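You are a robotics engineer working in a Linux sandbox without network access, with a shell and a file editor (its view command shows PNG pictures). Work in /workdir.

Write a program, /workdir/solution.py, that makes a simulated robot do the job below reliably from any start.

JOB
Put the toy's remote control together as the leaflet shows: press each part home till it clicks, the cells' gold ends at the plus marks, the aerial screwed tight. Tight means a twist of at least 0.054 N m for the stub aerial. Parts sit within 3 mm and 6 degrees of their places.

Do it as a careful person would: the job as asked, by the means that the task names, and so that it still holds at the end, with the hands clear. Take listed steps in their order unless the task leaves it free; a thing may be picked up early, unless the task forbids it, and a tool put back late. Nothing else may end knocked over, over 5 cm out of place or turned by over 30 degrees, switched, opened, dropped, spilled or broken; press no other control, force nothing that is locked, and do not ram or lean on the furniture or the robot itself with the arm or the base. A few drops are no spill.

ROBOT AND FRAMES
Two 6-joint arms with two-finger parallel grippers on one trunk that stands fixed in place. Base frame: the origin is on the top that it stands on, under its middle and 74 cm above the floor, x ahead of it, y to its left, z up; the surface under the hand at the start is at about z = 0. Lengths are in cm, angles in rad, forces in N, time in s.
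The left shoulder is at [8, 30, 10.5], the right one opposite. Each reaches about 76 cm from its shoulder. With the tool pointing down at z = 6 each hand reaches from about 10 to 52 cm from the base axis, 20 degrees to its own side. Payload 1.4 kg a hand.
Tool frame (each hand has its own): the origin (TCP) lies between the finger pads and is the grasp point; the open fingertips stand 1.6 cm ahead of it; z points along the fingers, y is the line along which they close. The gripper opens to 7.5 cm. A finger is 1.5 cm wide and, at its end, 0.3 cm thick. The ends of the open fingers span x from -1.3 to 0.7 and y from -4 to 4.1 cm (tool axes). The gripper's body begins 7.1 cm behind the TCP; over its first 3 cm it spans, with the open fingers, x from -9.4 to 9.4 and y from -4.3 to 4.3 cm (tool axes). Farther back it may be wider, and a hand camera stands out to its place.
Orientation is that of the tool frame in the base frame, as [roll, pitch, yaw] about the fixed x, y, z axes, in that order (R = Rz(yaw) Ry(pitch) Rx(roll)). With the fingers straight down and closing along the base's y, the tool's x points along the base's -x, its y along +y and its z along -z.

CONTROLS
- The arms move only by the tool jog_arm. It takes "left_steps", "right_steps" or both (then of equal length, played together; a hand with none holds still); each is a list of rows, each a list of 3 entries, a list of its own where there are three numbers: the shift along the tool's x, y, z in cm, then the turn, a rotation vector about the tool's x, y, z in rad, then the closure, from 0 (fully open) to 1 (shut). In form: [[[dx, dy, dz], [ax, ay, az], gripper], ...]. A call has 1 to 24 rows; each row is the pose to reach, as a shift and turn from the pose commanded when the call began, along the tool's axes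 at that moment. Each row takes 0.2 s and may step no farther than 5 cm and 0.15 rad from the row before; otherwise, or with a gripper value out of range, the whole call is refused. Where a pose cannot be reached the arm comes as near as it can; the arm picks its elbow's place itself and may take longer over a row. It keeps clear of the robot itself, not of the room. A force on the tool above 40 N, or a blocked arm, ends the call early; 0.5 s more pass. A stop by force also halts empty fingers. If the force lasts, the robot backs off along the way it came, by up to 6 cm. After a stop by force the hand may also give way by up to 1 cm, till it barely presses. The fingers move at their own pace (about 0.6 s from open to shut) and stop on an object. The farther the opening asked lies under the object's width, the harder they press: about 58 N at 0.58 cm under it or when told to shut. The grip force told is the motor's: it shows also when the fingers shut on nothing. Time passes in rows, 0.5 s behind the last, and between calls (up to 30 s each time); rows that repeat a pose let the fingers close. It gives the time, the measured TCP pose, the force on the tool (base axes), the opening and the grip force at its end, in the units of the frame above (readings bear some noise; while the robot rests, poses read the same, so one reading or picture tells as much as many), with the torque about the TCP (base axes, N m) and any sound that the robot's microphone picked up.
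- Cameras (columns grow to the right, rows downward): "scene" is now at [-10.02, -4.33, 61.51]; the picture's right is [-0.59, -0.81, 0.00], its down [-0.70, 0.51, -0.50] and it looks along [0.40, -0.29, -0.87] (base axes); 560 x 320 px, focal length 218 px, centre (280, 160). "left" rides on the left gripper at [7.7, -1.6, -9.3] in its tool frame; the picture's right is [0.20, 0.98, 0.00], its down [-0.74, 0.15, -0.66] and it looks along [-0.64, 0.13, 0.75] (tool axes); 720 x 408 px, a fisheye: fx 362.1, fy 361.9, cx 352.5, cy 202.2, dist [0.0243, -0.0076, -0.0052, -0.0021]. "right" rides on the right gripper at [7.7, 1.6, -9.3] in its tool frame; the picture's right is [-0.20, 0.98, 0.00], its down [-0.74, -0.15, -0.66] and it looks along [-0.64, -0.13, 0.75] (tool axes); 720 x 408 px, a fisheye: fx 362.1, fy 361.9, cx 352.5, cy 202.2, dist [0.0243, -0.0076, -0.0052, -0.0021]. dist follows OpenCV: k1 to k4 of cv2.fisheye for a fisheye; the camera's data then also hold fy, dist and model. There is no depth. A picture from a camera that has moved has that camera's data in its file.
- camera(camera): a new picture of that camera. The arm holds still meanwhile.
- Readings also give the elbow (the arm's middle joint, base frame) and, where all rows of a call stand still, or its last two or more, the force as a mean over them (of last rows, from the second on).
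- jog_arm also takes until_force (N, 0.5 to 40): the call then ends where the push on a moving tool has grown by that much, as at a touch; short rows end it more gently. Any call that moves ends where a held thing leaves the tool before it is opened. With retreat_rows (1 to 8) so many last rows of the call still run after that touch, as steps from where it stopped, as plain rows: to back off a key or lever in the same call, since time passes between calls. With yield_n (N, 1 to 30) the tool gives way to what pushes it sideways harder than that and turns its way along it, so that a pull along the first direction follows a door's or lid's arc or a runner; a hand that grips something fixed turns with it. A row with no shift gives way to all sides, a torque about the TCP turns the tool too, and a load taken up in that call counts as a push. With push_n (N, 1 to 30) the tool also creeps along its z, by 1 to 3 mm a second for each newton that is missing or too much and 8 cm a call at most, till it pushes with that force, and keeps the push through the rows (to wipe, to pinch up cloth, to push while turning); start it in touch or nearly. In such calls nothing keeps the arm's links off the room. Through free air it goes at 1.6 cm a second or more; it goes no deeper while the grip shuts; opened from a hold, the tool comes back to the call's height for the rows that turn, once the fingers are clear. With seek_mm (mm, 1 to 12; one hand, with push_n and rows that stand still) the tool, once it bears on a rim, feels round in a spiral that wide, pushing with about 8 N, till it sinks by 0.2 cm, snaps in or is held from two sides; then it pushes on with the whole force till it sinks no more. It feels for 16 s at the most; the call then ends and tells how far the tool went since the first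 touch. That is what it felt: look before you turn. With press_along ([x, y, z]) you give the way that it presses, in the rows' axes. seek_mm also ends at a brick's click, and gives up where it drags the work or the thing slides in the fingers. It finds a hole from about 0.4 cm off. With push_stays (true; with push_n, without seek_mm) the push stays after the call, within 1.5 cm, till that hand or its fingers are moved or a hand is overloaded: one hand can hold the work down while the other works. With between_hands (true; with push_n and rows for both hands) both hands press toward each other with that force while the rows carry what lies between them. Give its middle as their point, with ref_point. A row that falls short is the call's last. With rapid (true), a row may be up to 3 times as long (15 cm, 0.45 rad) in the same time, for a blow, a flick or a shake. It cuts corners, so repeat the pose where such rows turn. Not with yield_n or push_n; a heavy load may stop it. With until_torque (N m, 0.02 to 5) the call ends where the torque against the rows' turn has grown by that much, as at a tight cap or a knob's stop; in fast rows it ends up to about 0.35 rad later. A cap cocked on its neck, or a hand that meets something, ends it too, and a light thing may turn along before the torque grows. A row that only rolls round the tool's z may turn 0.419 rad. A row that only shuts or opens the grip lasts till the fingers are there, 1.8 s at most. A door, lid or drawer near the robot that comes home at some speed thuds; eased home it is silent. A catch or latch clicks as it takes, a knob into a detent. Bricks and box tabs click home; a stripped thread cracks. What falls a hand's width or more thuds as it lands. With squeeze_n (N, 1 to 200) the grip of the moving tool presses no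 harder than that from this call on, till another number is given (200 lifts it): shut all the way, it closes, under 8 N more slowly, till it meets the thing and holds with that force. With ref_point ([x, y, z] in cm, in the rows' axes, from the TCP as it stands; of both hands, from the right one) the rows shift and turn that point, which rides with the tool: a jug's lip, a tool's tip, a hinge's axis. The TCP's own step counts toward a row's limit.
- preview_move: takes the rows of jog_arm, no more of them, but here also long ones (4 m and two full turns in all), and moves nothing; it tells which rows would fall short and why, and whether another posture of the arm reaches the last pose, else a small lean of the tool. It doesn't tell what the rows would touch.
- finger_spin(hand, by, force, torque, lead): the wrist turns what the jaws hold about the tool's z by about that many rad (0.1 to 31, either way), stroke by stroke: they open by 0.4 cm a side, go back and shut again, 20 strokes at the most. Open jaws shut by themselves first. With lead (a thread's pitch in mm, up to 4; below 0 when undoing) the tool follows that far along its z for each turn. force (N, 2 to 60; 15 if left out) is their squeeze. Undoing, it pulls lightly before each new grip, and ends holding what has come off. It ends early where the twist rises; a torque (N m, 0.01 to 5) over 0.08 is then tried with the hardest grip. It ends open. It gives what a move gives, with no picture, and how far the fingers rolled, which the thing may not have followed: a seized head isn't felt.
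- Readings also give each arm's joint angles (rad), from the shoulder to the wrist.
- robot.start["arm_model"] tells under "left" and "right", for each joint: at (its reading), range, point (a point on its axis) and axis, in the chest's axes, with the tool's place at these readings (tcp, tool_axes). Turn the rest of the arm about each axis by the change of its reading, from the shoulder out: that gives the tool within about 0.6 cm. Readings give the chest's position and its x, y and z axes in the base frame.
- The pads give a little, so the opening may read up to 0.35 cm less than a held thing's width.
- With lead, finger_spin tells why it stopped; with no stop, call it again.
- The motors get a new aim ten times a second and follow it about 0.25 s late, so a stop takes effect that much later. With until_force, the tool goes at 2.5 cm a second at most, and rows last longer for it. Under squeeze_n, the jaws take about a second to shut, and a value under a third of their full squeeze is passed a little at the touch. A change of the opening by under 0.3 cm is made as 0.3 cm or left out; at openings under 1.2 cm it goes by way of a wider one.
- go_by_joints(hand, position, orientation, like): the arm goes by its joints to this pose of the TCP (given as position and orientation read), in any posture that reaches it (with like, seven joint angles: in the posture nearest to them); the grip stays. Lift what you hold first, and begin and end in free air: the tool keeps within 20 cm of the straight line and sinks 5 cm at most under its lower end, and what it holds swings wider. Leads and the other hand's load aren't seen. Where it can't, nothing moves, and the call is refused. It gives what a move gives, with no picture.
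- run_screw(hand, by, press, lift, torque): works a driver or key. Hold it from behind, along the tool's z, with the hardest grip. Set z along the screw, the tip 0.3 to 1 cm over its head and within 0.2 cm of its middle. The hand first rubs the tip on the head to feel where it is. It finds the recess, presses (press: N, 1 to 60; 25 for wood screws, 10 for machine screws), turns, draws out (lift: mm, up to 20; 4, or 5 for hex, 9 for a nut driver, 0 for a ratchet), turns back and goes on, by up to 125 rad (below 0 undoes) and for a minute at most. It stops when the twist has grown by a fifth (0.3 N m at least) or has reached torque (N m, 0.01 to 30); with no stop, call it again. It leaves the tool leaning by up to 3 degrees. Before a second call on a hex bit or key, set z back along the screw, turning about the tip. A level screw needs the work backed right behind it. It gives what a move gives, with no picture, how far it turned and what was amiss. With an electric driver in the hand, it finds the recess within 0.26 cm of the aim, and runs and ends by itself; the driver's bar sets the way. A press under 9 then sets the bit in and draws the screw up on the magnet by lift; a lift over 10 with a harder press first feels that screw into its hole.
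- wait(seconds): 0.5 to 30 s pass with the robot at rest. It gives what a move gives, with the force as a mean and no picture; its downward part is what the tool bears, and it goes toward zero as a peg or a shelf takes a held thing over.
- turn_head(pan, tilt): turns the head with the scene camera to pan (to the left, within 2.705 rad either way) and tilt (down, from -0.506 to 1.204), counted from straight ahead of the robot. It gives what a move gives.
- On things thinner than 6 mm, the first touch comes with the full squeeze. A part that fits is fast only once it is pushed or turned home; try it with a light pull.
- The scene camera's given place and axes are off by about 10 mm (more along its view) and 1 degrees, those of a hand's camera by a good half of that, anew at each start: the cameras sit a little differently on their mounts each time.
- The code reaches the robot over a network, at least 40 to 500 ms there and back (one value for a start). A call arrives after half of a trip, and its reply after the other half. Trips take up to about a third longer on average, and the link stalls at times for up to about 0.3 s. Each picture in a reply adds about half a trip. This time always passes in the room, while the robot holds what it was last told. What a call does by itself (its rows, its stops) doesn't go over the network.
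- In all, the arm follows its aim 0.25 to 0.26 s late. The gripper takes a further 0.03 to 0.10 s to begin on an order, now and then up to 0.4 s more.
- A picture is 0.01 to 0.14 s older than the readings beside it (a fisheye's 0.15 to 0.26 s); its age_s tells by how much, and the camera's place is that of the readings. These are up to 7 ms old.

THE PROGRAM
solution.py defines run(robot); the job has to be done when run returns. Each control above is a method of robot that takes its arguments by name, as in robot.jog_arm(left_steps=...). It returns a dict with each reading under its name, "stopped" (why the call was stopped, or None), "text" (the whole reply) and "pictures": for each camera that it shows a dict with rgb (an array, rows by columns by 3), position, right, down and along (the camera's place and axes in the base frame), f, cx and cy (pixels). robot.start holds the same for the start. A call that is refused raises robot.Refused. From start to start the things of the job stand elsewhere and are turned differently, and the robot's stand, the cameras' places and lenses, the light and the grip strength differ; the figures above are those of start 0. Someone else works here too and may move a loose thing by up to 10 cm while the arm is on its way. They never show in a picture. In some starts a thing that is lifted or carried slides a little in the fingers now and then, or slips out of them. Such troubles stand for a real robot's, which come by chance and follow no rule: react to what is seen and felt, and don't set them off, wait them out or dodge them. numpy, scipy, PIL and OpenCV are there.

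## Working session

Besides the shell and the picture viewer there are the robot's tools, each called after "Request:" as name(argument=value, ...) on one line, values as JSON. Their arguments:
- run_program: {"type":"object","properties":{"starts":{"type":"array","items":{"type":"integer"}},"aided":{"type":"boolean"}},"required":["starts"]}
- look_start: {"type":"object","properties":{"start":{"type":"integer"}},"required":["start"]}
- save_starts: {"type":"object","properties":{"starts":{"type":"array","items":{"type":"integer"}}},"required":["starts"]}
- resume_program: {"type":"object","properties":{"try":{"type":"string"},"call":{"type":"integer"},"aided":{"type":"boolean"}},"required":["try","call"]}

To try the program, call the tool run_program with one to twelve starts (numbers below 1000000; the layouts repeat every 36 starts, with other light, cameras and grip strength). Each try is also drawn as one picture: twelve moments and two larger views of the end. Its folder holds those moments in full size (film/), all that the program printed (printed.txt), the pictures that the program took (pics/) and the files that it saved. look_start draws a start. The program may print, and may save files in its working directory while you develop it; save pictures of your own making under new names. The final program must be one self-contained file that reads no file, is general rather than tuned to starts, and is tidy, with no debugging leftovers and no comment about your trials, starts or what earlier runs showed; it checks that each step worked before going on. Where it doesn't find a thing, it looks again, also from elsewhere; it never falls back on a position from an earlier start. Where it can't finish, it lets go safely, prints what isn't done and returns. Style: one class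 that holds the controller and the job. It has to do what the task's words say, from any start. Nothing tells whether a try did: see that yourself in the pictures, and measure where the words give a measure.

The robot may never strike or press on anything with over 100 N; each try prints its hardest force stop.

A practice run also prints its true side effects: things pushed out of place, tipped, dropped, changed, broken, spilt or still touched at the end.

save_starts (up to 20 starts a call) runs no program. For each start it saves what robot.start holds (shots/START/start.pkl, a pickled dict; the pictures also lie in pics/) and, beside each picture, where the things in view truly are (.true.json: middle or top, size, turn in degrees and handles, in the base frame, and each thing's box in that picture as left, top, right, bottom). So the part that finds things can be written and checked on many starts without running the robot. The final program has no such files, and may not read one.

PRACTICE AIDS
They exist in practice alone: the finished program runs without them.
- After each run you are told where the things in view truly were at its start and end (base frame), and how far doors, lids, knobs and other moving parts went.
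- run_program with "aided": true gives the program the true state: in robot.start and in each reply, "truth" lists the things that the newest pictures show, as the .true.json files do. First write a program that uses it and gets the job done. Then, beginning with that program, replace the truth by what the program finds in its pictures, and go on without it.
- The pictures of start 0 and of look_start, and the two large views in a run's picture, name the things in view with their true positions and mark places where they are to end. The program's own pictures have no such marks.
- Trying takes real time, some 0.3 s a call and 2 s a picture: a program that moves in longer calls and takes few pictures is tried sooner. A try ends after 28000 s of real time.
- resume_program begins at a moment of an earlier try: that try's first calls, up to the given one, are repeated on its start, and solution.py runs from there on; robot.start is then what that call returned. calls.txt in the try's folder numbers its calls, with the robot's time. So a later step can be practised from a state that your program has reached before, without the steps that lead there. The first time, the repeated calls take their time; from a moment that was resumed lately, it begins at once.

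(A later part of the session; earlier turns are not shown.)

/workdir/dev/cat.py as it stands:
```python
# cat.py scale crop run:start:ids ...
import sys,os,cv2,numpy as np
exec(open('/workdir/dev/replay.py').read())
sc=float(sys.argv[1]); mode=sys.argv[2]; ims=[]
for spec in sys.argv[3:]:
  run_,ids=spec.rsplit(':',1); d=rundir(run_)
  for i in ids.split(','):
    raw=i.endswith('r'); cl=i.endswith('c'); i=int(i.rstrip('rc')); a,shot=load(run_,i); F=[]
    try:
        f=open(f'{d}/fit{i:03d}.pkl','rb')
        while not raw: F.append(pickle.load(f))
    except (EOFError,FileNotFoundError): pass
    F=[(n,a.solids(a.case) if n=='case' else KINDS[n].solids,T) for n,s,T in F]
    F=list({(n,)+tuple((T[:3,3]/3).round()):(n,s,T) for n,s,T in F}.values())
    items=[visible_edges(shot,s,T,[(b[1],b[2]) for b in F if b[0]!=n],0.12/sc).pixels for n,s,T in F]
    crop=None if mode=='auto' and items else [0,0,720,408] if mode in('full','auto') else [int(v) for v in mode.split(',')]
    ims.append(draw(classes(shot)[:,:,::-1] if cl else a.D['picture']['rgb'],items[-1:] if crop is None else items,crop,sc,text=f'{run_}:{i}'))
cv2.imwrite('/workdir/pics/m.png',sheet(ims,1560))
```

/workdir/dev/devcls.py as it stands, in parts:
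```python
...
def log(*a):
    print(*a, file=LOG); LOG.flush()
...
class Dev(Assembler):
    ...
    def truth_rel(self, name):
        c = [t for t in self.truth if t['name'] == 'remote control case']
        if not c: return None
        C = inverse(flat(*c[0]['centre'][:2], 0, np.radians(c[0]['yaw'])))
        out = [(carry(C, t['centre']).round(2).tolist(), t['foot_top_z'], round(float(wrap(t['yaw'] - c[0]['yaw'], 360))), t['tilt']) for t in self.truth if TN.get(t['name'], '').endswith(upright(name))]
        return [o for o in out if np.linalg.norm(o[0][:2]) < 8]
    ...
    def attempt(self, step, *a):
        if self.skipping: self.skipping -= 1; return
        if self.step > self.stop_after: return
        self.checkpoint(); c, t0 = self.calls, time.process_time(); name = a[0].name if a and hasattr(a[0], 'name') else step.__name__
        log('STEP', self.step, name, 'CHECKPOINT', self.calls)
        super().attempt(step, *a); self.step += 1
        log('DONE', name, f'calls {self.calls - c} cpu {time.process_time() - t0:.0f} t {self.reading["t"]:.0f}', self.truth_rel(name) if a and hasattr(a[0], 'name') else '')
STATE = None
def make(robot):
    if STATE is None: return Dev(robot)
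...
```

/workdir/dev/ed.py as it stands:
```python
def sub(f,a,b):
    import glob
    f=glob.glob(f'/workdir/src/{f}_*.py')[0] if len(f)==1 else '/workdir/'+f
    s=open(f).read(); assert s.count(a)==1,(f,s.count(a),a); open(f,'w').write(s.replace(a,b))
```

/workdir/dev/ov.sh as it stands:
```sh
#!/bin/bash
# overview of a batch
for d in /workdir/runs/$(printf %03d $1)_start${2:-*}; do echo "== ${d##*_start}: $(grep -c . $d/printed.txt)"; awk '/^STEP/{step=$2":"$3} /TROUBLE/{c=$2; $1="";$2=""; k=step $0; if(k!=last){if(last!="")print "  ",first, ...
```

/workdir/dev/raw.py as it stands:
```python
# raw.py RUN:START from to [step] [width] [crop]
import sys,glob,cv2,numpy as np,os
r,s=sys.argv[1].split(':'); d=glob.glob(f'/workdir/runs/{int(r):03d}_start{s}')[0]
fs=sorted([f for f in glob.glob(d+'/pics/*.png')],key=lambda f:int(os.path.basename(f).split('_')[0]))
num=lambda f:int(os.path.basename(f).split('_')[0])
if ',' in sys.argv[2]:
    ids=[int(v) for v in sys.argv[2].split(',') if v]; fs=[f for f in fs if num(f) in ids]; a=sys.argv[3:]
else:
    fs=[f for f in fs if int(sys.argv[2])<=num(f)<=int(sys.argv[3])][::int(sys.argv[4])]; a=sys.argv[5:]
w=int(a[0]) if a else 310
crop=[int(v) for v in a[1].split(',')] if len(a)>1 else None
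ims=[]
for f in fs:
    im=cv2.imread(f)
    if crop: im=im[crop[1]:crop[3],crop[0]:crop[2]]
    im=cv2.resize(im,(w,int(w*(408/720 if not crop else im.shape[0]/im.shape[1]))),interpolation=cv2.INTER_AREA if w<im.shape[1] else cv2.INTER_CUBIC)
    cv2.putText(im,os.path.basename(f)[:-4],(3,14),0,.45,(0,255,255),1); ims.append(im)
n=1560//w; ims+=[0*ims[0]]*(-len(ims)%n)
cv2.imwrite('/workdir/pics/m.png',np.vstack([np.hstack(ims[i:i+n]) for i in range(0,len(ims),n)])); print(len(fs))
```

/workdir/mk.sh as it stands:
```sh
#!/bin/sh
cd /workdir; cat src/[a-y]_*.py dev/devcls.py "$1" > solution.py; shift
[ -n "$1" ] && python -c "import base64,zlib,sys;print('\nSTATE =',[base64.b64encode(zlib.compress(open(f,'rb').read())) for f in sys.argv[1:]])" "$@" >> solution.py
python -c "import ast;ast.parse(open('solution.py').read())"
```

```bash
cd /workdir && f=$(grep -l "^DONE face.*2\.1\], \[1.3" runs/0{48,49,60}_start*/log.txt); echo $f; awk '/^STEP 10/{p=1} /^STEP 13/{p=0} p' $f | grep -v " loc \| held \|miss\|plan\|floor\|hold" | cut -c1-170 | head -70; grep -h "^DONE" runs/0{45,47,48,49,60}_start*/log.txt | grep "^DONE \(board\|switch\|module\|cell\|battery\|button\)" | python -c "
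import sys,re,collections
c=collections.Counter()
for l in sys.stdin:
    n=l.split(' calls')[0][5:]
    for m in re.finditer(r'\], \[([\d.]+), ([\d.]+)\], -?\d+, (\d+)',l): c[n,m[1],m[2],m[3]]+=1
for k in sorted(c): print(k,c[k])"
```

```text
runs/060_start172/log.txt
STEP 10 face cover CHECKPOINT 360
   touch c373 -11.75 -41.26 -0.66 179.5 -0.9 -134.24 F 0.5 0.6 4.1 o 5.35
   grip c378 3.74 50.7 [-0.4, 0.1, 0.4]
   touch c385 14.73 1.34 0.04 0.32 0.58 -89.45 F 0.6 0.1 2.4 o 3.74
   touch c399 14.77 0.77 -0.12 178.17 0.45 89.73 F 0.5 -0.9 4.2 o 5.45
   grip c404 3.72 51.1 [1.0, -0.1, -0.7]
   touch c417 -0.04 1.07 1.47 -0.34 0.46 -0.17 F 0.6 0.9 2.0 o 3.72
   TAP c418 -0.05 1.15 1.53 0.09 2.35 0.33 F 0.6 0.9 2.0 o 3.72
      truth [([0.07, 1.12, 2.3], [1.2, 3.4], 0, 3)]
   press c419 -0.0 1.2 1.38 0.32 2.13 0.33 F 0.4 -0.6 11.0 o 3.72
   press c420 -0.08 1.13 1.51 0.15 2.29 0.33 F 0.4 1.2 2.5 o 3.72
   press c421 0.02 1.22 1.34 0.38 2.13 0.33 F -0.2 0.5 13.7 o 3.72
   press c422 -0.02 1.28 1.23 0.73 2.14 0.35 F -0.2 0.8 18.8 o 3.72
   press c423 -0.03 1.34 1.15 1.01 2.15 0.36 F -0.6 0.8 23.2 o 3.72
   press c424 0.0 1.55 0.76 1.58 2.17 0.39 F -0.3 -0.3 27.6 o 3.72
   press c425 -0.02 1.64 0.52 1.93 2.06 0.41 F -0.7 -0.5 30.3 o 3.72
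   press c426 -0.1 1.19 1.52 0.66 2.25 0.35 F -0.2 1.0 2.2 o 3.72
   tips c438 [0.09, -0.0, -1.62] [0.7, 0.1, 0.1]
   touch c440 -1.66 1.09 2.7 -179.11 -0.12 179.92 F 1.5 -1.0 4.4 o 1.32
   press c441 -1.59 1.14 2.57 -179.16 -0.13 179.8 F -0.3 0.1 9.6 o 1.32
   press c442 -1.58 1.16 2.47 -179.39 -0.14 179.8 F -0.3 0.9 14.3 o 1.32
   !! c443 None ['heard: snap']
   press c443 -1.62 1.19 2.32 -179.45 -0.08 179.8 F 0.4 0.1 17.9 o 1.32
   press c444 -1.66 1.05 2.61 -178.87 -0.35 179.81 F 1.6 -1.2 2.3 o 1.32
DONE face cover calls 86 cpu 9 t 650 [([0.03, 1.25, 2.1], [1.3, 2.8], 0, 0)]
STEP 11 knob CHECKPOINT 446
   touch c458 -6.43 -7.8 0.01 179.59 0.45 72.84 F 0.1 -0.5 2.4 o 3.14
   grip c463 1.39 50.8 [0.1, -0.7, 0.5]
   touch c473 4.07 1.11 3.23 0.13 -0.05 0.2 F -0.2 -1.0 4.8 o 1.39
   TAP c474 4.1 1.01 3.29 0.09 0.19 -0.14 F -0.2 -1.0 4.8 o 1.39
      truth [([4.15, 1.18, 4.0], [3.4, 4.6], 150, 1)]
   !! c475 None ['heard: snap']
   press c475 4.09 0.87 3.12 -0.14 0.13 -0.03 F -0.3 0.6 11.8 o 1.39
   press c476 4.1 1.01 3.2 0.15 0.13 -0.02 F -0.1 0.1 2.4 o 1.39
DONE knob calls 34 cpu 4 t 696 [([4.15, 1.18, 3.9], [3.3, 4.5], 150, 0)]
STEP 12 knob CHECKPOINT 480
   touch c489 0.34 -8.23 -0.06 -179.68 0.62 156.65 F 0.5 0.4 2.8 o 3.07
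   grip c494 1.39 51.0 [0.1, 0.8, -0.7]
   touch c504 -4.07 1.23 3.9 0.21 -0.17 -0.01 F -1.1 0.7 4.8 o 1.39
   TAP c505 -4.14 1.26 3.96 0.52 -0.12 0.13 F -1.1 0.7 4.8 o 1.39
      truth [([4.15, 1.18, 3.9], [3.3, 4.5], 150, 0), ([-4.26, 1.42, 4.7], [4.1, 5.3], 123, 0)]
   touch c507 -4.07 1.14 4.04 0.1 0.1 0.07 F 0.6 0.5 4.1 o 1.39
   TAP c508 -4.11 1.21 4.02 0.29 0.93 0.08 F 0.6 0.5 4.1 o 1.39
      truth [([4.15, 1.18, 3.9], [3.3, 4.5], 150, 0), ([-4.17, 1.37, 4.7], [4.1, 5.3], 123, 1)]
   press c509 -4.1 1.19 3.97 0.18 0.93 0.07 F -0.2 -0.7 10.8 o 1.39
   press c510 -4.15 1.27 4.02 0.29 0.93 0.31 F -0.6 -0.3 4.1 o 1.39
   TAP c511 -4.11 1.21 4.01 0.24 0.92 0.11 F -0.6 -0.3 4.1 o 1.39
      truth [([4.15, 1.18, 3.9], [3.3, 4.5], 150, 0), ([-4.17, 1.37, 4.7], [4.1, 5.3], 123, 1)]
   touch c513 -4.05 1.06 3.35 -0.14 0.11 -0.13 F 0.9 0.2 3.6 o 1.39
   TAP c514 -4.05 1.06 3.35 0.15 0.66 -0.11 F 0.9 0.2 3.6 o 1.39
      truth [([4.15, 1.18, 3.9], [3.3, 4.5], 150, 0), ([-4.05, 1.18, 4.0], [3.4, 4.6], 122, 1)]
   !! c515 None ['heard: snap']
   press c515 -4.04 1.05 3.23 0.15 0.54 -0.23 F 0.0 0.1 10.3 o 1.39
   press c516 -4.05 1.06 3.27 0.26 0.66 -0.22 F -0.6 0.6 2.3 o 1.39
DONE knob calls 40 cpu 4 t 749 [([4.15, 1.18, 3.9], [3.3, 4.5], 151, 0), ([-4.05, 1.18, 3.9], [3.3, 4.5], 122, 0)]
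('battery cover', '1.2', '2.5', '0') 1
('battery cover', '1.2', '3.1', '3') 2
('battery cover', '1.3', '2.6', '0') 33
('battery cover', '1.3', '2.9', '2') 3
('battery cover', '1.8', '3.0', '0') 1
('battery cover', '1.8', '3.1', '1') 1
('board', '1.2', '2.3', '0') 56
('button', '1.4', '3.1', '0') 54
('cell', '0.4', '2.3', '20') 1
('cell', '0.4', '2.3', '21') 2
('cell', '0.4', '2.3', '22') 1
('cell', '0.4', '2.3', '24') 1
('cell', '0.4', '2.3', '25') 1
('cell', '0.4', '2.3', '26') 1
('cell', '0.4', '2.3', '27') 1
('cell', '0.4', '2.3', '28') 1
('cell', '0.4', '2.3', '30') 1
('cell', '0.4', '2.3', '31') 1
('cell', '0.4', '2.3', '32') 1
('cell', '0.4', '2.3', '37') 1
('cell', '0.4', '2.3', '39') 1
('cell', '0.4', '2.3', '40') 2
('cell', '0.4', '2.4', '35') 2
('cell', '0.5', '2.2', '10') 1
('cell', '0.5', '2.2', '11') 3
('cell', '0.5', '2.2', '13') 2
('cell', '0.5', '2.2', '15') 1
('cell', '0.5', '2.2', '17') 1
('cell', '0.5', '2.2', '9') 1
('cell', '0.5', '2.3', '19') 2
('cell', '0.5', '2.4', '10') 1
('cell', '0.6', '2.1', '0') 1
('cell', '0.6', '2.1', '1') 4
('cell', '0.6', '2.1', '2') 1
('cell', '0.6', '2.1', '3') 2
('cell', '0.6', '2.1', '4') 2
('cell', '0.6', '2.1', '5') 1
('cell', '0.6', '2.1', '6') 1
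('cell', '0.6', '2.2', '8') 1
('cell', '0.6', '2.5', '7') 1
('cell', '0.8', '2.8', '33') 1
('cell', '0.8', '2.9', '27') 1
('cell', '0.8', '2.9', '38') 1
('cell', '0.8', '2.9', '47') 1
('cell', '0.8', '3.1', '38') 1
('cell', '0.9', '2.7', '11') 2
('cell', '0.9', '2.7', '16') 1
('cell', '0.9', '2.7', '17') 1
('cell', '0.9', '2.7', '19') 2
('cell', '0.9', '2.8', '13') 1
('cell', '0.9', '2.8', '139') 1
('cell', '0.9', '2.8', '141') 1
('cell', '0.9', '2.8', '17') 2
('cell', '0.9', '2.8', '18') 1
('cell', '0.9', '2.8', '19') 3
('cell', '0.9', '2.8', '20') 2
('cell', '0.9', '2.8', '21') 2
('cell', '0.9', '2.8', '22') 1
('cell', '0.9', '2.8', '23') 2
('cell', '0.9', '2.9', '18') 1
('cell', '0.9', '2.9', '19') 1
('cell', '0.9', '2.9', '21') 1
('cell', '0.9', '2.9', '30') 2
('cell', '0.9', '2.9', '31') 1
('cell', '0.9', '2.9', '36') 1
('cell', '0.9', '3.0', '39') 1
('cell', '0.9', '3.0', '42') 1
('cell', '1.0', '2.6', '177') 1
('cell', '1.0', '2.6', '2') 1
('cell', '1.0', '2.6', '3') 1
('cell', '1.0', '2.6', '5') 1
('cell', '1.0', '2.7', '11') 1
('cell', '1.0', '2.7', '12') 1
('cell', '1.0', '2.7', '13') 2
('cell', '1.0', '2.7', '16') 1
('cell', '1.0', '2.7', '19') 1
('cell', '1.0', '2.7', '4') 2
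('cell', '1.0', '2.7', '5') 3
('cell', '1.0', '2.7', '6') 2
('cell', '1.0', '2.7', '7') 2
('cell', '1.0', '2.7', '8') 1
('cell', '1.0', '2.7', '9') 1
('cell', '1.0', '2.7', '96') 1
('cell', '1.0', '2.8', '12') 1
('cell', '1.0', '2.8', '15') 1
('cell', '1.0', '2.8', '18') 1
('cell', '1.0', '2.8', '20') 2
('cell', '1.0', '2.8', '4') 1
('cell', '1.0', '2.9', '13') 1
('cell', '1.0', '3.0', '23') 1
('cell', '1.1', '2.6', '1') 2
('cell', '1.1', '2.6', '2') 3
('cell', '1.1', '2.6', '3') 2
('cell', '1.1', '2.6', '4') 1
('cell', '1.1', '2.6', '6') 1
('cell', '1.1', '2.6', '94') 1
('cell', '1.1', '2.7', '2') 2
('cell', '1.1', '2.7', '3') 3
('cell', '1.1', '2.7', '5') 1
('cell', '1.1', '2.7', '6') 1
('cell', '1.1', '2.7', '7') 1
('cell', '1.1', '2.7', '8') 1
('cell', '1.1', '2.7', '9') 2
('cell', '1.1', '2.8', '9') 1
('module', '1.4', '2.3', '0') 53
('module', '1.5', '2.4', '0') 1
('switch', '1.4', '4.1', '0') 161
('switch', '1.5', '4.2', '0') 2
```

```bash
cd /workdir && cp solution.py clean_061.py && python dev/raw.py 61:183 533,536,539,541,543,546,552,555, 520 230,60,560,300; ls runs/061_start183/pics/*.png | sed 's/.*\///;s/_.*//' | sort -n | awk '$1>520' | tr '\n' ' '; ls runs/061_start183/film
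```

```text
5
530 533 535 539 542 546 552 555 558 561 574 578 580 583 586 592 610 621 633 645 657 668 679 699 719 738 757 823 888 898 901 906 926 930 933 944 946 948 950 953 961 964 967 969 975 979 983 1003 1008 1011 1022 1024 1026 1028 1032 1039 1042 1045 1047 1054 1058 1060 1073 1076 1078 1080 1083 1086 1089 1092 1095 1099 1102 1106 00_0s.png
01_44s.png
02_106s.png
03_171s.png
04_269s.png
05_416s.png
06_638s.png
07_788s.png
08_976s.png
09_1204s.png
10_1483s.png
11_1741s.png
```

View /workdir/pics/m.png

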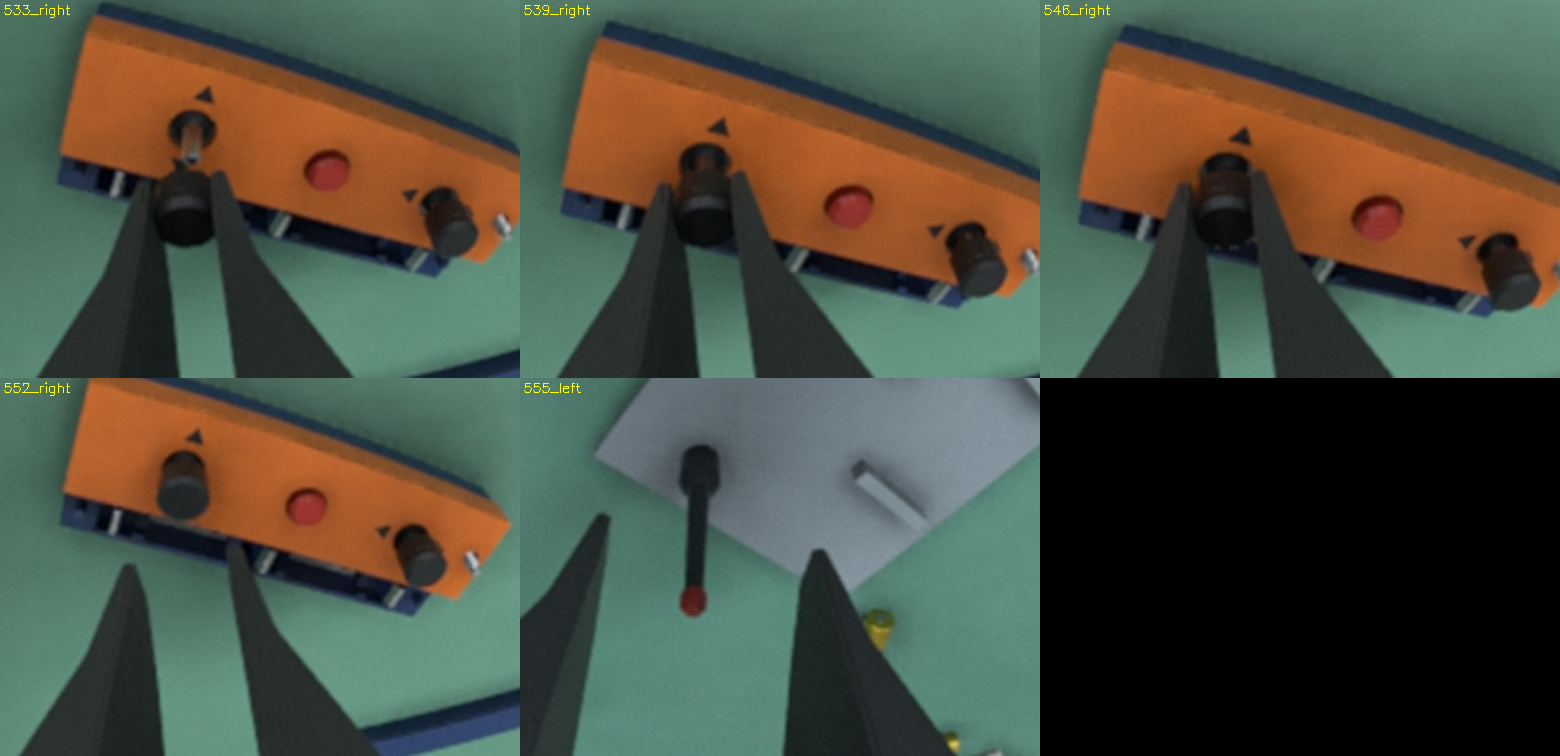

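```bash
cd /workdir && python - <<'EOF'
exec(open('dev/ed.py').read())
sub('dev/devcls.py', """self.truth_rel(name) if a and hasattr(a[0], 'name') else '')
""", """self.truth_rel(name) if a and hasattr(a[0], 'name') else '')
        if self.step > 10: log('   ALSO', self.truth_rel('face cover'), self.truth_rel('knob'), [(t['foot_top_z'], t['tilt']) for t in self.truth if t['name'] == 'remote control case'])
""")
EOF
./mk.sh dev/none.py
```

```text
(no output)
```

Request:
run_program(starts=[183,184,187,191], aided=true)

```text
start 183: the program ran to its end; ended at 1784 s after 1033 calls; force stops 0; side effects: none; picture: runs/062_start183/film.png
truly, at the start (base frame, cm): remote control case middle [28.4, -9.0, 1.7], turned 103.0 degrees; horn button middle [35.4, -23.2, 0.9], turned 109.0 degrees; battery cell middle [33.7, 15.8, 0.7], turned 147.0 degrees; battery cell middle [45.8, 15.3, 0.7], turned 71.0 degrees; circuit board middle [23.7, 23.2, 2.0], turned -69.0 degrees; lever switch middle [29.7, -21.1, 1.0], turned -51.0 degrees; lever switch middle [21.8, 2.4, 1.0], turned -39.0 degrees; radio module middle [36.7, -27.6, 0.5], turned -155.0 degrees; face cover middle [25.3, -36.3, 0.7], turned 93.0 degrees; lever knob middle [20.9, -14.3, 0.6], turned -11.0 degrees; stub aerial middle [20.3, 14.6, 4.2], turned -69.0 degrees; battery cover middle [39.6, -8.9, 0.6], turned 66.0 degrees; parts rest middle [21.1, 21.1, 0.8], turned -69.0 degrees; remote control leaflet middle [61.0, -0.7, 13.3], turned -89.0 degrees; core pin holder middle [31.0, 71.5, 1.0], turned -90.0 degrees
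truly, at the end (base frame, cm): remote control case middle [19.5, -5.5, 1.7], turned 24.0 degrees; horn button middle [19.1, -4.5, 2.2], turned 50.0 degrees; lever switch middle [15.3, -6.2, 2.7], turned 114.0 degrees; face cover middle [19.1, -4.4, 1.9], turned 25.0 degrees; lever knob middle [22.8, -2.8, 3.9], turned 20.0 degrees; lever knob middle [15.3, -6.2, 3.9], turned -153.0 degrees; stub aerial middle [25.2, -1.6, 6.3], turned 62.0 degrees; battery cover middle [20.3, -7.3, 1.8], turned 24.0 degrees; parts rest middle [21.1, 21.1, 0.8], turned -69.0 degrees; remote control leaflet middle [61.0, -0.7, 13.3], turned -89.0 degrees

start 184: the program ran to its end; ended at 1439 s after 908 calls; force stops 0; side effects: none; picture: runs/062_start184/film.png
truly, at the start (base frame, cm): remote control case middle [32.7, -17.8, 1.7], turned 154.0 degrees; horn button middle [34.6, -51.2, 0.9], turned -162.0 degrees; battery cell middle [5.4, 10.8, 0.7], turned -175.0 degrees; battery cell middle [14.7, 9.2, 0.7], turned 174.0 degrees; circuit board middle [39.7, 7.4, 2.0], turned -79.0 degrees; lever switch middle [13.2, -44.1, 1.0], turned 174.0 degrees; radio module middle [37.8, -32.3, 0.5], turned 77.0 degrees; face cover middle [34.2, -41.8, 0.7], turned 160.0 degrees; lever knob middle [27.4, -27.2, 0.6], turned -77.0 degrees; lever knob middle [12.7, -17.9, 0.6], turned 82.0 degrees; stub aerial middle [34.9, -0.4, 4.2], turned -79.0 degrees; battery cover middle [15.6, -7.3, 0.6], turned 140.0 degrees; parts rest middle [36.7, 5.9, 0.8], turned -79.0 degrees; remote control leaflet middle [60.1, -9.4, 13.3], turned -94.0 degrees; core pin holder middle [31.0, 61.5, 1.0], turned -90.0 degrees
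truly, at the end (base frame, cm): remote control case middle [25.3, 0.4, 1.7], turned -67.0 degrees; horn button middle [26.4, 0.8, 2.2], turned -98.0 degrees; battery cell middle [22.5, 2.2, 1.4], turned -67.0 degrees; battery cell middle [24.7, -2.9, 1.4], turned -67.0 degrees; lever switch middle [24.7, 4.6, 2.7], turned 113.0 degrees; face cover middle [26.4, 0.9, 1.9], turned -67.0 degrees; lever knob middle [24.7, 4.6, 3.9], turned -157.0 degrees; lever knob middle [28.0, -2.9, 3.9], turned 167.0 degrees; stub aerial middle [29.1, -5.4, 6.3], turned -146.0 degrees; battery cover middle [23.6, -0.4, 1.8], turned 113.0 degrees; parts rest middle [36.7, 5.8, 0.8], turned -79.0 degrees; core pin holder middle [31.0, 61.5, 1.0], turned -90.0 degrees; remote control leaflet middle [60.1, -9.4, 13.3], turned -94.0 degrees

start 187: the program ran to its end; ended at 1420 s after 872 calls; force stops 0; side effects: none; picture: runs/062_start187/film.png
truly, at the start (base frame, cm): remote control case middle [11.5, -11.5, 1.7], turned -102.0 degrees; horn button middle [22.0, -17.2, 0.9], turned 2.0 degrees; battery cell middle [17.3, 6.2, 0.7], turned 130.0 degrees; battery cell middle [10.1, 17.1, 0.7], turned 84.0 degrees; circuit board middle [39.4, 20.6, 2.0], turned -101.0 degrees; lever switch middle [33.4, 0.9, 1.0], turned 47.0 degrees; lever switch middle [34.4, -15.3, 1.0], turned 138.0 degrees; radio module middle [25.6, -33.5, 0.5], turned -117.0 degrees; face cover middle [42.9, -26.8, 0.7], turned 110.0 degrees; stub aerial middle [32.0, 15.2, 4.2], turned -101.0 degrees; battery cover middle [39.8, -1.7, 0.6], turned -105.0 degrees; parts rest middle [36.0, 20.3, 0.8], turned -101.0 degrees; remote control leaflet middle [61.9, -0.4, 13.3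], turned -89.0 degrees; core pin holder middle [31.0, 71.5, 1.0], turned -90.0 degrees
truly, at the end (base frame, cm): remote control case middle [18.8, -9.2, 1.7], turned -7.0 degrees; horn button middle [18.9, -8.0, 2.2], turned -3.0 degrees; battery cell middle [15.8, -10.7, 1.4], turned -6.0 degrees; lever switch middle [14.8, -7.5, 2.7], turned -6.0 degrees; face cover middle [18.9, -8.0, 1.9], turned -7.0 degrees; lever knob middle [23.0, -8.5, 3.9], turned 54.0 degrees; lever knob middle [14.8, -7.6, 3.9], turned -19.0 degrees; stub aerial middle [25.7, -8.8, 6.3], turned 23.0 degrees; battery cover middle [18.5, -11.1, 1.8], turned 173.0 degrees; parts rest middle [36.0, 20.3, 0.8], turned -101.0 degrees; remote control leaflet middle [61.9, -0.4, 13.3], turned -89.0 degrees

start 191: the program ran to its end; ended at 2107 s after 1463 calls; force stops 0; side effects: rc door is still touched; picture: runs/062_start191/film.png
truly, at the start (base frame, cm): remote control case middle [22.9, 5.6, 1.7], turned 3.0 degrees; battery cell middle [17.4, 19.7, 0.7], turned -22.0 degrees; battery cell middle [14.7, 24.4, 0.7], turned 160.0 degrees; circuit board middle [37.3, 21.3, 2.0], turned -125.0 degrees; lever switch middle [31.1, -3.8, 1.0], turned 107.0 degrees; lever switch middle [19.0, -15.3, 1.0], turned 163.0 degrees; radio module middle [17.8, -19.8, 0.5], turned 111.0 degrees; face cover middle [31.2, -32.1, 0.7], turned 16.0 degrees; lever knob middle [30.2, -15.8, 0.6], turned 153.0 degrees; lever knob middle [39.7, -38.9, 0.6], turned 100.0 degrees; stub aerial middle [28.3, 19.2, 4.2], turned -125.0 degrees; battery cover middle [45.0, -11.3, 0.6], turned -115.0 degrees; parts rest middle [34.1, 22.3, 0.8], turned -125.0 degrees;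 remote control leaflet middle [61.5, -3.8, 13.3], turned -91.0 degrees; core pin holder middle [31.0, 71.5, 1.0], turned -90.0 degrees
truly, at the end (base frame, cm): remote control case middle [24.8, 11.7, 1.7], turned -56.0 degrees; horn button middle [25.8, 12.4, 2.2], turned 137.0 degrees; battery cell middle [24.8, 8.3, 1.4], turned -55.0 degrees; battery cell middle [21.6, 13.0, 1.3], turned -55.0 degrees; lever switch middle [23.4, 15.8, 2.7], turned -55.0 degrees; face cover middle [25.8, 12.4, 1.9], turned -55.0 degrees; lever knob middle [23.4, 15.8, 3.9], turned 59.0 degrees; stub aerial middle [29.6, 6.8, 6.3], turned -175.0 degrees; battery cover middle [20.9, 9.1, 0.6], turned 125.0 degrees; parts rest middle [34.1, 22.3, 0.8], turned -125.0 degrees; remote control leaflet middle [61.5, -3.8, 13.3], turned -91.0 degrees
ENOUGH
```

```bash
cd /workdir; dev/ov.sh 62; awk '/^STEP 16/{p=1} p' runs/062_start191/log.txt | grep -v " loc .* case \|miss\|   at " | cut -c1-175 | head -120
```

```text
== 183: 0
   c206 7:switch  the lying switch has been moved x1
   c491 12:knob  the knob has been moved x1
   c823 14:cell  the cell is not where it was x1
== 184: 0
   c109 6:switch  the lying switch is not where it was x1
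   c196 7:switch  the lying switch has been moved x1
== 187: 0
== 191: 1
   c941 15:cell  the grip on the cell failed x1
   c1125 16:battery  the battery cover does not sit home x6
   c1447 16:battery  no hand can take the battery cover x1
   c1463 16:battery  the grip on the battery cover failed x1
STEP 16 battery cover CHECKPOINT 1024
 loc 1027 r battery cover q0.98 s0.93 n353 [45.03, -11.32, -0.31, 0.02, -0.01, 65.23] e0.0 0.3s
   plan c1027 ('battery cover', 'right', (1.8000000000000003), (0.0), ([24., -2.]))
 loc 1030 r battery cover q0.95 s0.91 n387 [45.11, -11.31, -0.29, -1.19, 0.16, 65.25] e0.1 0.2s
 loc 1033 r battery cover q0.94 s0.90 n420 [45.06, -11.07, -0.4, -1.73, 0.02, 65.52] e0.2 0.2s
   touch c1035 32.52 1.26 0.18 -177.7 22.92 -58.32 F 0.2 -0.2 3.4 o 4.0
   floor c1035 0.08882292255727586
 loc 1033 r battery cover q0.93 s0.91 n414 [45.03, -11.11, -0.35, -1.56, 0.14, 65.48] e0.2 0.0s
   grip c1041 2.26 57.1 [1.4, -0.1, 1.2]
   hold c1041 [-0.07, 0.02, -0.05] [-0.0, -0.1, 0.1]
   touch c1046 11.51 -8.23 0.09 -0.37 -0.63 55.34 F -0.6 -0.7 2.8 o 2.26
 loc 1051 r battery cover q0.98 s0.89 n365 [24.09, -2.1, 0.05, -0.96, 0.15, -0.1] e0.3 0.2s
   plan c1051 ('battery cover', 'left', (0.6000000000000001), (0.0), None)
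 loc 1055 l battery cover q0.82 s0.92 n330 [23.82, -2.42, -0.03, 0.21, 0.06, 0.54] e0.6 0.2s
 loc 1057 l battery cover q0.92 s0.92 n396 [23.9, -2.3, -0.07, 0.4, 0.34, 0.73] e0.5 0.2s
   touch c1060 10.21 -11.08 0.06 179.91 11.66 -124.01 F -0.2 0.1 3.1 o 3.94
   floor c1060 0.08452840281609353
 loc 1057 l battery cover q0.93 s0.92 n401 [23.87, -2.31, -0.02, 0.59, 0.5, 0.76] e0.5 0.0s
   grip c1065 2.26 56.9 [0.8, -0.9, 0.0]
   hold c1065 [-0.02, -0.05, -0.08] [-0.1, -0.0, 0.1]
 held 1068 battery cover () q0.94 s0.88 n244 d [-0.05, -0.02, -0.03] [0.3, -0.4, 0.2] open 2.26
 held 1068 battery cover (True,) q0.84 s0.86 n216 d [-0.12, 0.1, 0.1] [-4.4, -0.8, 1.2] open 2.26
 held 1070 battery cover () q0.94 s0.76 n248 d [0.01, -0.0, -0.02] [0.2, 0.1, -0.1] open 2.26
 held 1072 battery cover () q0.94 s0.71 n248 d [0.0, -0.0, -0.0] [0.1, 0.1, -0.0] open 2.26
 held 1074 battery cover () q0.97 s0.71 n253 d [0.03, -0.0, 0.01] [-0.0, 0.7, -0.0] open 2.26
 held 1076 battery cover () q0.97 s0.71 n253 d [0.04, -0.0, 0.02] [-0.1, 0.9, 0.0] open 2.26
   touch c1078 -0.05 -1.76 2.68 0.82 0.08 0.34 F -2.1 1.3 6.5 o 2.26
 held 1079 battery cover () q0.96 s0.70 n249 d [0.03, -0.0, 0.02] [-0.0, 0.7, 0.0] open 2.26
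   TAP c1079 -0.07 -1.79 2.66 0.93 0.66 0.24 F -2.1 1.3 6.5 o 2.26
      truth [([-0.04, -1.8, 3.2], [2.6, 3.9], -180, 1)]
   touch c1081 -0.01 -1.85 2.69 -0.07 0.64 0.28 F -0.8 -0.7 5.4 o 2.26
 held 1082 battery cover () q0.96 s0.71 n252 d [-0.0, 0.0, 0.0] [-0.1, -0.0, 0.0] open 2.26
   TAP c1082 -0.02 -1.87 2.64 0.25 0.69 0.41 F -0.8 -0.7 5.4 o 2.26
      truth [([-0.04, -1.8, 3.3], [2.6, 3.9], -180, 0)]
   touch c1084 0.1 -2.14 1.85 -0.78 0.27 -0.13 F 0.0 0.5 3.9 o 2.26
 held 1085 battery cover () q0.91 s0.82 n242 d [0.03, 0.02, -0.05] [-0.2, 0.3, -0.0] open 2.26
   TAP c1085 0.07 -2.21 1.92 -0.76 0.21 -0.2 F 0.0 0.5 3.9 o 2.26
      truth [([0.09, -2.14, 2.5], [1.8, 3.2], 179, 1)]
   touch c1087 0.06 -2.01 1.99 -0.32 -0.46 -0.39 F -0.4 -0.4 5.3 o 2.26
 held 1088 battery cover () q0.93 s0.79 n236 d [-0.04, -0.01, 0.07] [-0.2, -0.3, 0.2] open 2.26
   TAP c1088 0.11 -2.01 1.92 0.17 -0.61 -0.57 F -0.4 -0.4 5.3 o 2.26
      truth [([0.07, -2.0, 2.6], [1.8, 3.3], 179, 1)]
   touch c1090 0.07 -1.9 2.67 0.15 -0.27 -0.16 F 0.5 0.2 5.8 o 2.26
 held 1091 battery cover () q0.96 s0.70 n252 d [0.04, -0.01, -0.01] [0.4, 0.7, -0.1] open 2.26
   TAP c1091 -0.03 -1.88 2.75 -1.15 0.64 -0.12 F 0.5 0.2 5.8 o 2.26
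      truth [([-0.04, -1.8, 3.3], [2.6, 3.9], -180, 0)]
   touch c1093 -0.04 -1.91 2.74 0.05 0.5 -0.04 F 0.4 0.2 5.5 o 2.26
 held 1094 battery cover () q0.96 s0.70 n253 d [0.01, 0.0, 0.01] [-0.1, 0.2, 0.0] open 2.26
   TAP c1094 -0.05 -1.88 2.66 0.87 0.6 0.13 F 0.4 0.2 5.5 o 2.26
      truth [([-0.04, -1.8, 3.2], [2.6, 3.9], -180, 1)]
   touch c1096 0.09 -1.98 1.96 0.1 -0.0 0.44 F -0.4 0.0 4.8 o 2.26
 held 1097 battery cover () q0.96 s0.81 n253 d [0.04, -0.02, -0.05] [0.3, 0.3, -0.0] open 2.26
   TAP c1097 0.08 -2.08 1.97 -0.22 0.21 0.23 F -0.4 0.0 4.8 o 2.26
      truth [([0.2, -1.97, 2.5], [1.8, 3.2], -180, 1)]
   touch c1099 0.09 -1.95 1.99 -0.39 -0.3 -0.0 F -1.0 0.7 4.7 o 2.26
 held 1100 battery cover () q0.92 s0.76 n246 d [-0.04, 0.03, 0.07] [-0.7, -0.3, 0.2] open 2.26
   TAP c1100 0.11 -1.95 1.97 0.01 -0.43 -0.05 F -1.0 0.7 4.7 o 2.26
      truth [([0.18, -1.84, 2.6], [1.8, 3.3], -180, 1)]
   tips c1112 [-0.22, 0.01, -0.87] [0.3, -2.0, -0.9]
   tips c1114 [0.02, -0.06, -1.08] [0.2, -0.9, -0.4]
   touch c1116 -0.24 -1.39 3.04 -178.29 1.12 0.35 F 1.9 4.6 4.3 o 0.0
   press c1117 -0.39 -1.11 2.68 -177.88 1.21 0.47 F 0.2 1.6 10.2 o 0.0
   press c1118 -0.43 -1.15 2.61 -177.99 1.22 0.46 F 0.8 0.8 13.4 o 0.0
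   press c1119 -0.48 -1.19 2.49 -178.23 1.12 0.46 F 0.6 0.7 17.9 o 0.0
   press c1120 -0.45 -1.28 2.33 -178.29 1.12 0.46 F 0.5 1.4 22.1 o 0.0
   press c1121 -0.41 -1.36 2.16 -178.52 1.14 0.4 F -0.5 0.4 27.1 o 0.0
   press c1122 -0.42 -1.47 1.73 -178.82 0.94 0.52 F -0.3 0.7 28.1 o 0.0
   press c1123 -0.16 -1.04 2.87 -178.46 0.46 0.38 F 1.4 2.0 2.5 o 0.0
   TROUBLE c1125 the battery cover does not sit home
   shoved c1144 left [([0.35, -6.27, 0.6], [0.0, 1.2], -180, 180)]
   shoved c1156 left [([0.13, -6.24, 0.6], [0.0, 1.2], -180, 180)]
   shoved c1168 left [([0.13, -6.24, 0.6], [0.0, 1.2], -180, 180)]
   tips c1178 [0.0, 0.12, -1.25] [0.6, -0.1, -0.2]
   tips c1180 [-0.08, 0.12, -0.72] [-0.1, -0.1, -0.0]
   tips c1182 [-0.17, -0.01, -1.22] [0.1, -0.4, -0.0]
   tips c1184 [-0.04, 0.13, -0.6] [-0.3, 0.2, 0.0]
   touch c1185 -0.27 -1.93 2.0 -179.94 0.04 -0.01 F -0.3 1.1 3.0 o 0.0
   press c1186 -0.36 -2.02 1.81 -179.91 0.44 -0.03 F -0.3 -0.4 8.3 o 0.0
   press c1187 -0.26 -1.92 2.01 -179.88 0.15 -0.01 F -0.3 1.6 0.7 o 0.0
   TROUBLE c1188 the battery cover does not sit home
   shoved c1204 left [([0.41, -6.19, 0.6], [0.0, 1.2], -180, 180)]
   shoved c1221 left [([-0.14, -6.13, 0.6], [0.0, 1.2], 179, 180)]
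   shoved c1232 left [([-0.14, -6.13, 0.6], [0.0, 1.2], 179, 180)]
   tips c1240 [-0.04, -0.06, -0.8] [-0.1, -0.3, -0.3]
   touch c1242 -0.1 -1.75 1.91 -179.92 0.17 -59.69 F -0.8 1.1 3.7 o 0.0
   press c1243 -0.13 -1.69 1.81 -179.7 0.41 -59.96 F 0.0 -0.2 12.1 o 0.0
   press c1244 -0.07 -1.84 1.86 -179.68 -0.21 -59.99 F 0.4 0.3 3.3 o 0.0
   TROUBLE c1246 the battery cover does not sit home
 loc 1252 l battery cover q0.97 s0.82 n191 [19.24, 8.63, 0.1, -0.02, -0.63, -55.9] e0.4 1.2s
   plan c1252 ('battery cover', 'left', (1.9226551294364955), (3.333427518945151e-08), None)
 loc 1255 l battery cover q0.97 s0.92 n264 [19.23, 8.6, 0.12, 0.56, 0.16, -56.0] e0.4 0.2s
 loc 1258 l battery cover q0.88 s0.92 n287 [19.33, 8.57, 0.1, 0.17, -0.03, -56.04] e0.3 0.2s
   touch c1260 -3.18 -6.08 0.05 179.25 11.91 178.43 F -0.6 0.1 2.8 o 3.01
   floor c1260 -0.03860536293168826
 loc 1258 l battery cover q0.88 s0.92 n289 [19.35, 8.55, 0.08, 0.12, -0.13, -56.07] e0.3 0.0s
   grip c1265 2.23 57.0 [0.2, -0.3, -0.1]
   hold c1265 [-0.1, 0.05, -0.17] [0.0, 0.4, -0.1]
 held 1268 battery cover () q0.89 s0.83 n233 d [-0.05, 0.02, -0.04] [-0.3, -0.3, 0.2] open 2.23
 held 1268 battery cover (True,) q0.88 s0.85 n230 d [0.03, -0.06, -0.21] [2.3, 0.1, -0.5] open 2.23
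 held 1271 battery cover () q0.95 s0.72 n251 d [0.02, -0.02, -0.03] [0.8, 0.1, -0.2] open 2.23
 held 1273 battery cover () q0.92 s0.72 n238 d [0.0, 0.0, -0.0] [-0.2, 0.0, 0.0] open 2.23
 held 1275 battery cover () q0.96 s0.75 n254 d [0.0, 0.01, 0.01] [-0.2, 0.0, 0.1] open 2.23
 held 1277 battery cover () q0.96 s0.75 n255 d [-0.01, -0.0, 0.0] [0.0, -0.0, 0.0] open 2.23
   touch c1279 0.1 -2.0 1.95 0.13 0.3 -0.03 F -0.6 0.0 5.2 o 2.23
 held 1280 battery cover () q0.95 s0.80 n213 d [-0.01, 0.01, 0.01] [-0.5, -0.1, 0.2] open 2.23
   TAP c1280 0.08 -2.02 1.99 0.78 0.05 -0.23 F -0.6 0.0 5.2 o 2.23
      truth [([0.01, -2.08, 2.7], [2.0, 3.3], -180, 180)]
   touch c1282 0.05 -1.96 1.99 -0.19 0.02 -0.15 F 0.2 0.3 3.5 o 2.23
 held 1283 battery cover () q0.96 s0.81 n210 d [0.0, -0.0, -0.0] [0.0, 0.0, -0.0] open 2.23
   TAP c1283 0.08 -2.0 1.98 -0.05 0.06 -0.14 F 0.2 0.3 3.5 o 2.23
      truth [([0.01, -2.08, 2.7], [2.0, 3.3], -180, 179)]
   touch c1285 -0.03 -2.05 2.01 0.06 -0.06 -0.06 F 0.7 0.1 4.4 o 2.23
 held 1286 battery cover () q0.91 s0.81 n202 d [-0.0, 0.0, 0.0] [-0.1, -0.0, 0.1] open 2.23
   TAP c1286 -0.05 -2.01 1.99 -0.06 -0.02 -0.16 F 0.7 0.1 4.4 o 2.23
      truth [([-0.07, -2.02, 2.7], [2.0, 3.3], -180, 179)]
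   tips c1296 [-0.05, 0.13, -0.99] [-0.1, -0.0, 0.3]
   tips c1298 [0.01, -0.05, -0.84] [-0.1, -0.0, 0.3]
   touch c1300 0.05 -2.02 1.78 179.68 0.15 119.69 F -0.5 -0.3 4.3 o 0.0
   press c1301 -0.03 -2.06 1.74 179.79 0.03 119.46 F -0.6 -0.4 12.0 o 0.0
   press c1302 -0.03 -1.92 1.78 179.46 -0.26 119.48 F -0.7 -0.1 4.9 o 0.0
```

```bash
cd /workdir && ls runs/062_start191/snap1[01]*.pkl | sed 's/.*snap//;s/.pkl//' | awk '$1>1090' | tr '\n' ' '; python dev/cat.py 1.6 200,0,520,260 62:191:1097r,1100r,1104r,1109r,1112r,1114r
```

```text
1091 1094 1097 1100 1104 1108 1112 1114 1129 1132 1136 1148 1150 1160 1163 1173 1178 1180 1182 1184 1193 1196 1198 Traceback (most recent call last):
  File "/workdir/dev/cat.py", line 8, in <module>
    raw=i.endswith('r'); cl=i.endswith('c'); i=int(i.rstrip('rc')); a,shot=load(run_,i); F=[]
                                                                           ~~~~^^^^^^^^
  File "<string>", line 14, in load
FileNotFoundError: [Errno 2] No such file or directory: '/workdir/runs/062_start191/snap1109.pkl'
```

View /workdir/pics/m.png

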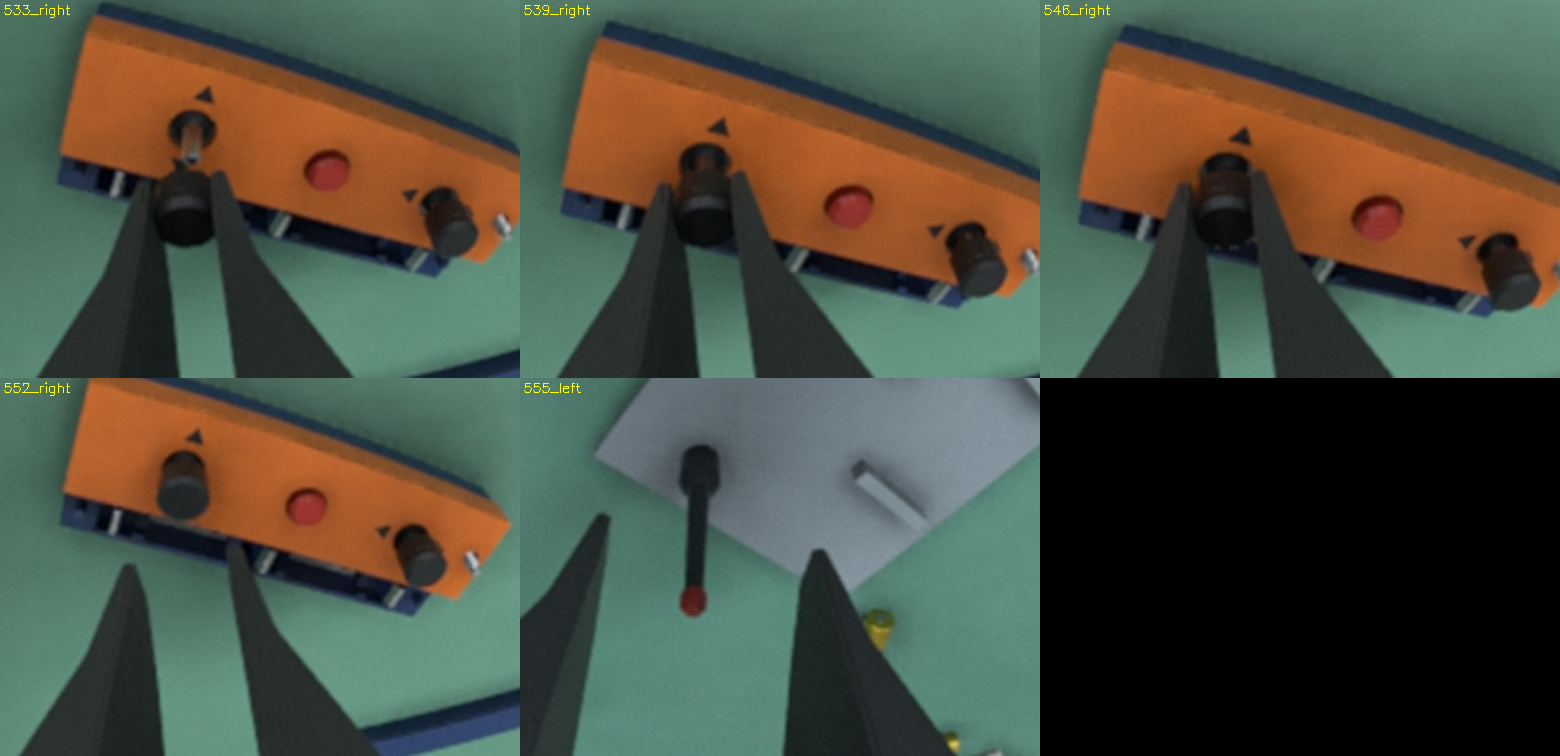

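```bash
cd /workdir && python dev/cat.py 1.3 160,0,560,280 62:191:1097r,1100r,1104r,1108r,1114r,1129r
```

```text
(no output)
```

View /workdir/pics/m.png

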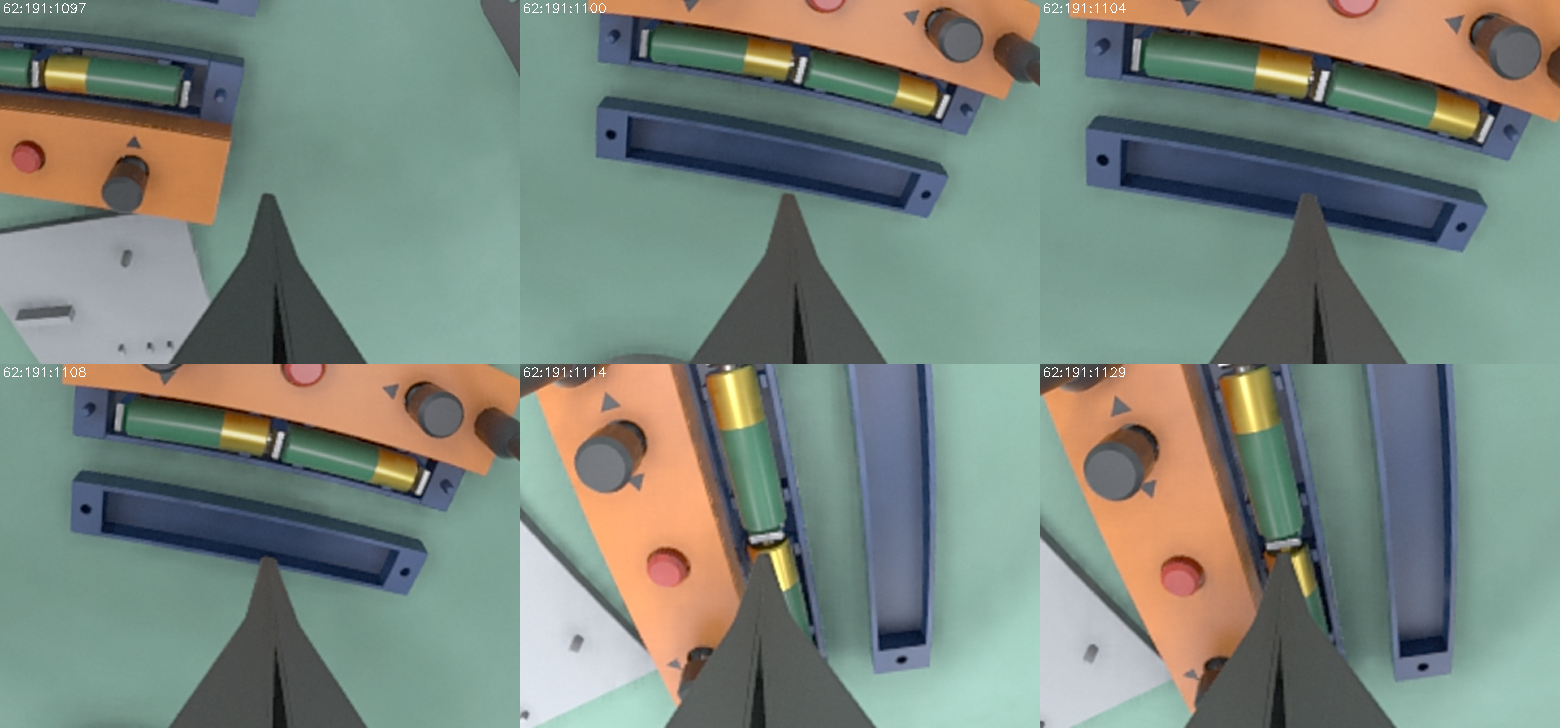

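```bash
cd /workdir && sed -n 1,22p dev/replay.py; ls runs/062_start191/pics/*.png | sed 's/.*\///;s/_.*//' | sort -n | awk '$1>1130 && $1<1230' | tr '\n' ' '; grep -c camera runs/062_start191/calls.txt; ls runs/062_start191/pics/*.png | wc -l
```

```text
exec(open('/workdir/dev/lib.py').read())
for _f in [''.join(open(f).read() for f in sorted(glob.glob('/workdir/src/[e-y]_*.py')))]: exec(compile(_f,'cls','exec'))
exec(open('/workdir/dev/devcls.py').read().replace("open('log.txt', 'w')","sys.stdout").split('class Dev')[0])
class Off(Assembler):
    def trace(s,*a): pass
    def get(s,n,k=0): return [t for t in s.things if t.name==n][k]
def rundir(run):
    r,s=str(run).split(':'); return f'/workdir/runs/{int(r):03d}_start{s}'
def snaps(d): return sorted(int(os.path.basename(f)[4:-4]) for f in glob.glob(d+'/snap*.pkl'))
def picfile(d,i):
    P=sorted((int(os.path.basename(f).split('_')[0]),f) for f in glob.glob(d+'/pics/*.png') if 'scene' not in f); S=snaps(d)
    return P[S.index(i)-len(S)][1]
def load(run,i):
    d=rundir(run); D=pickle.load(open(f'{d}/snap{i:03d}.pkl','rb')); a=thaw(Off.__new__(Off),D['state']); h=D['hand']
    D['picture']['rgb']=cv2.imread(picfile(d,i))[:,:,::-1].copy()
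    a.call=lambda *x,**k:dict(pictures={h:D['picture']}); a.D=D
    return a,a.snap(a.arms[h])
def state(run,k): return thaw(Off.__new__(Off),pickle.load(open(f'{rundir(run)}/state{k}.pkl','rb')))
def layout(s):
    f='/workdir/dev/layouts.json'
    if os.path.exists(f): return json.load(open(f))[s%36]
    seen={}
1132 1134 1136 1138 1142 1145 1148 1151 1154 1157 1160 1163 1167 1171 1175 1177 1193 1196 1200 1208 1212 1214 1220 1224 1227 279
282
```

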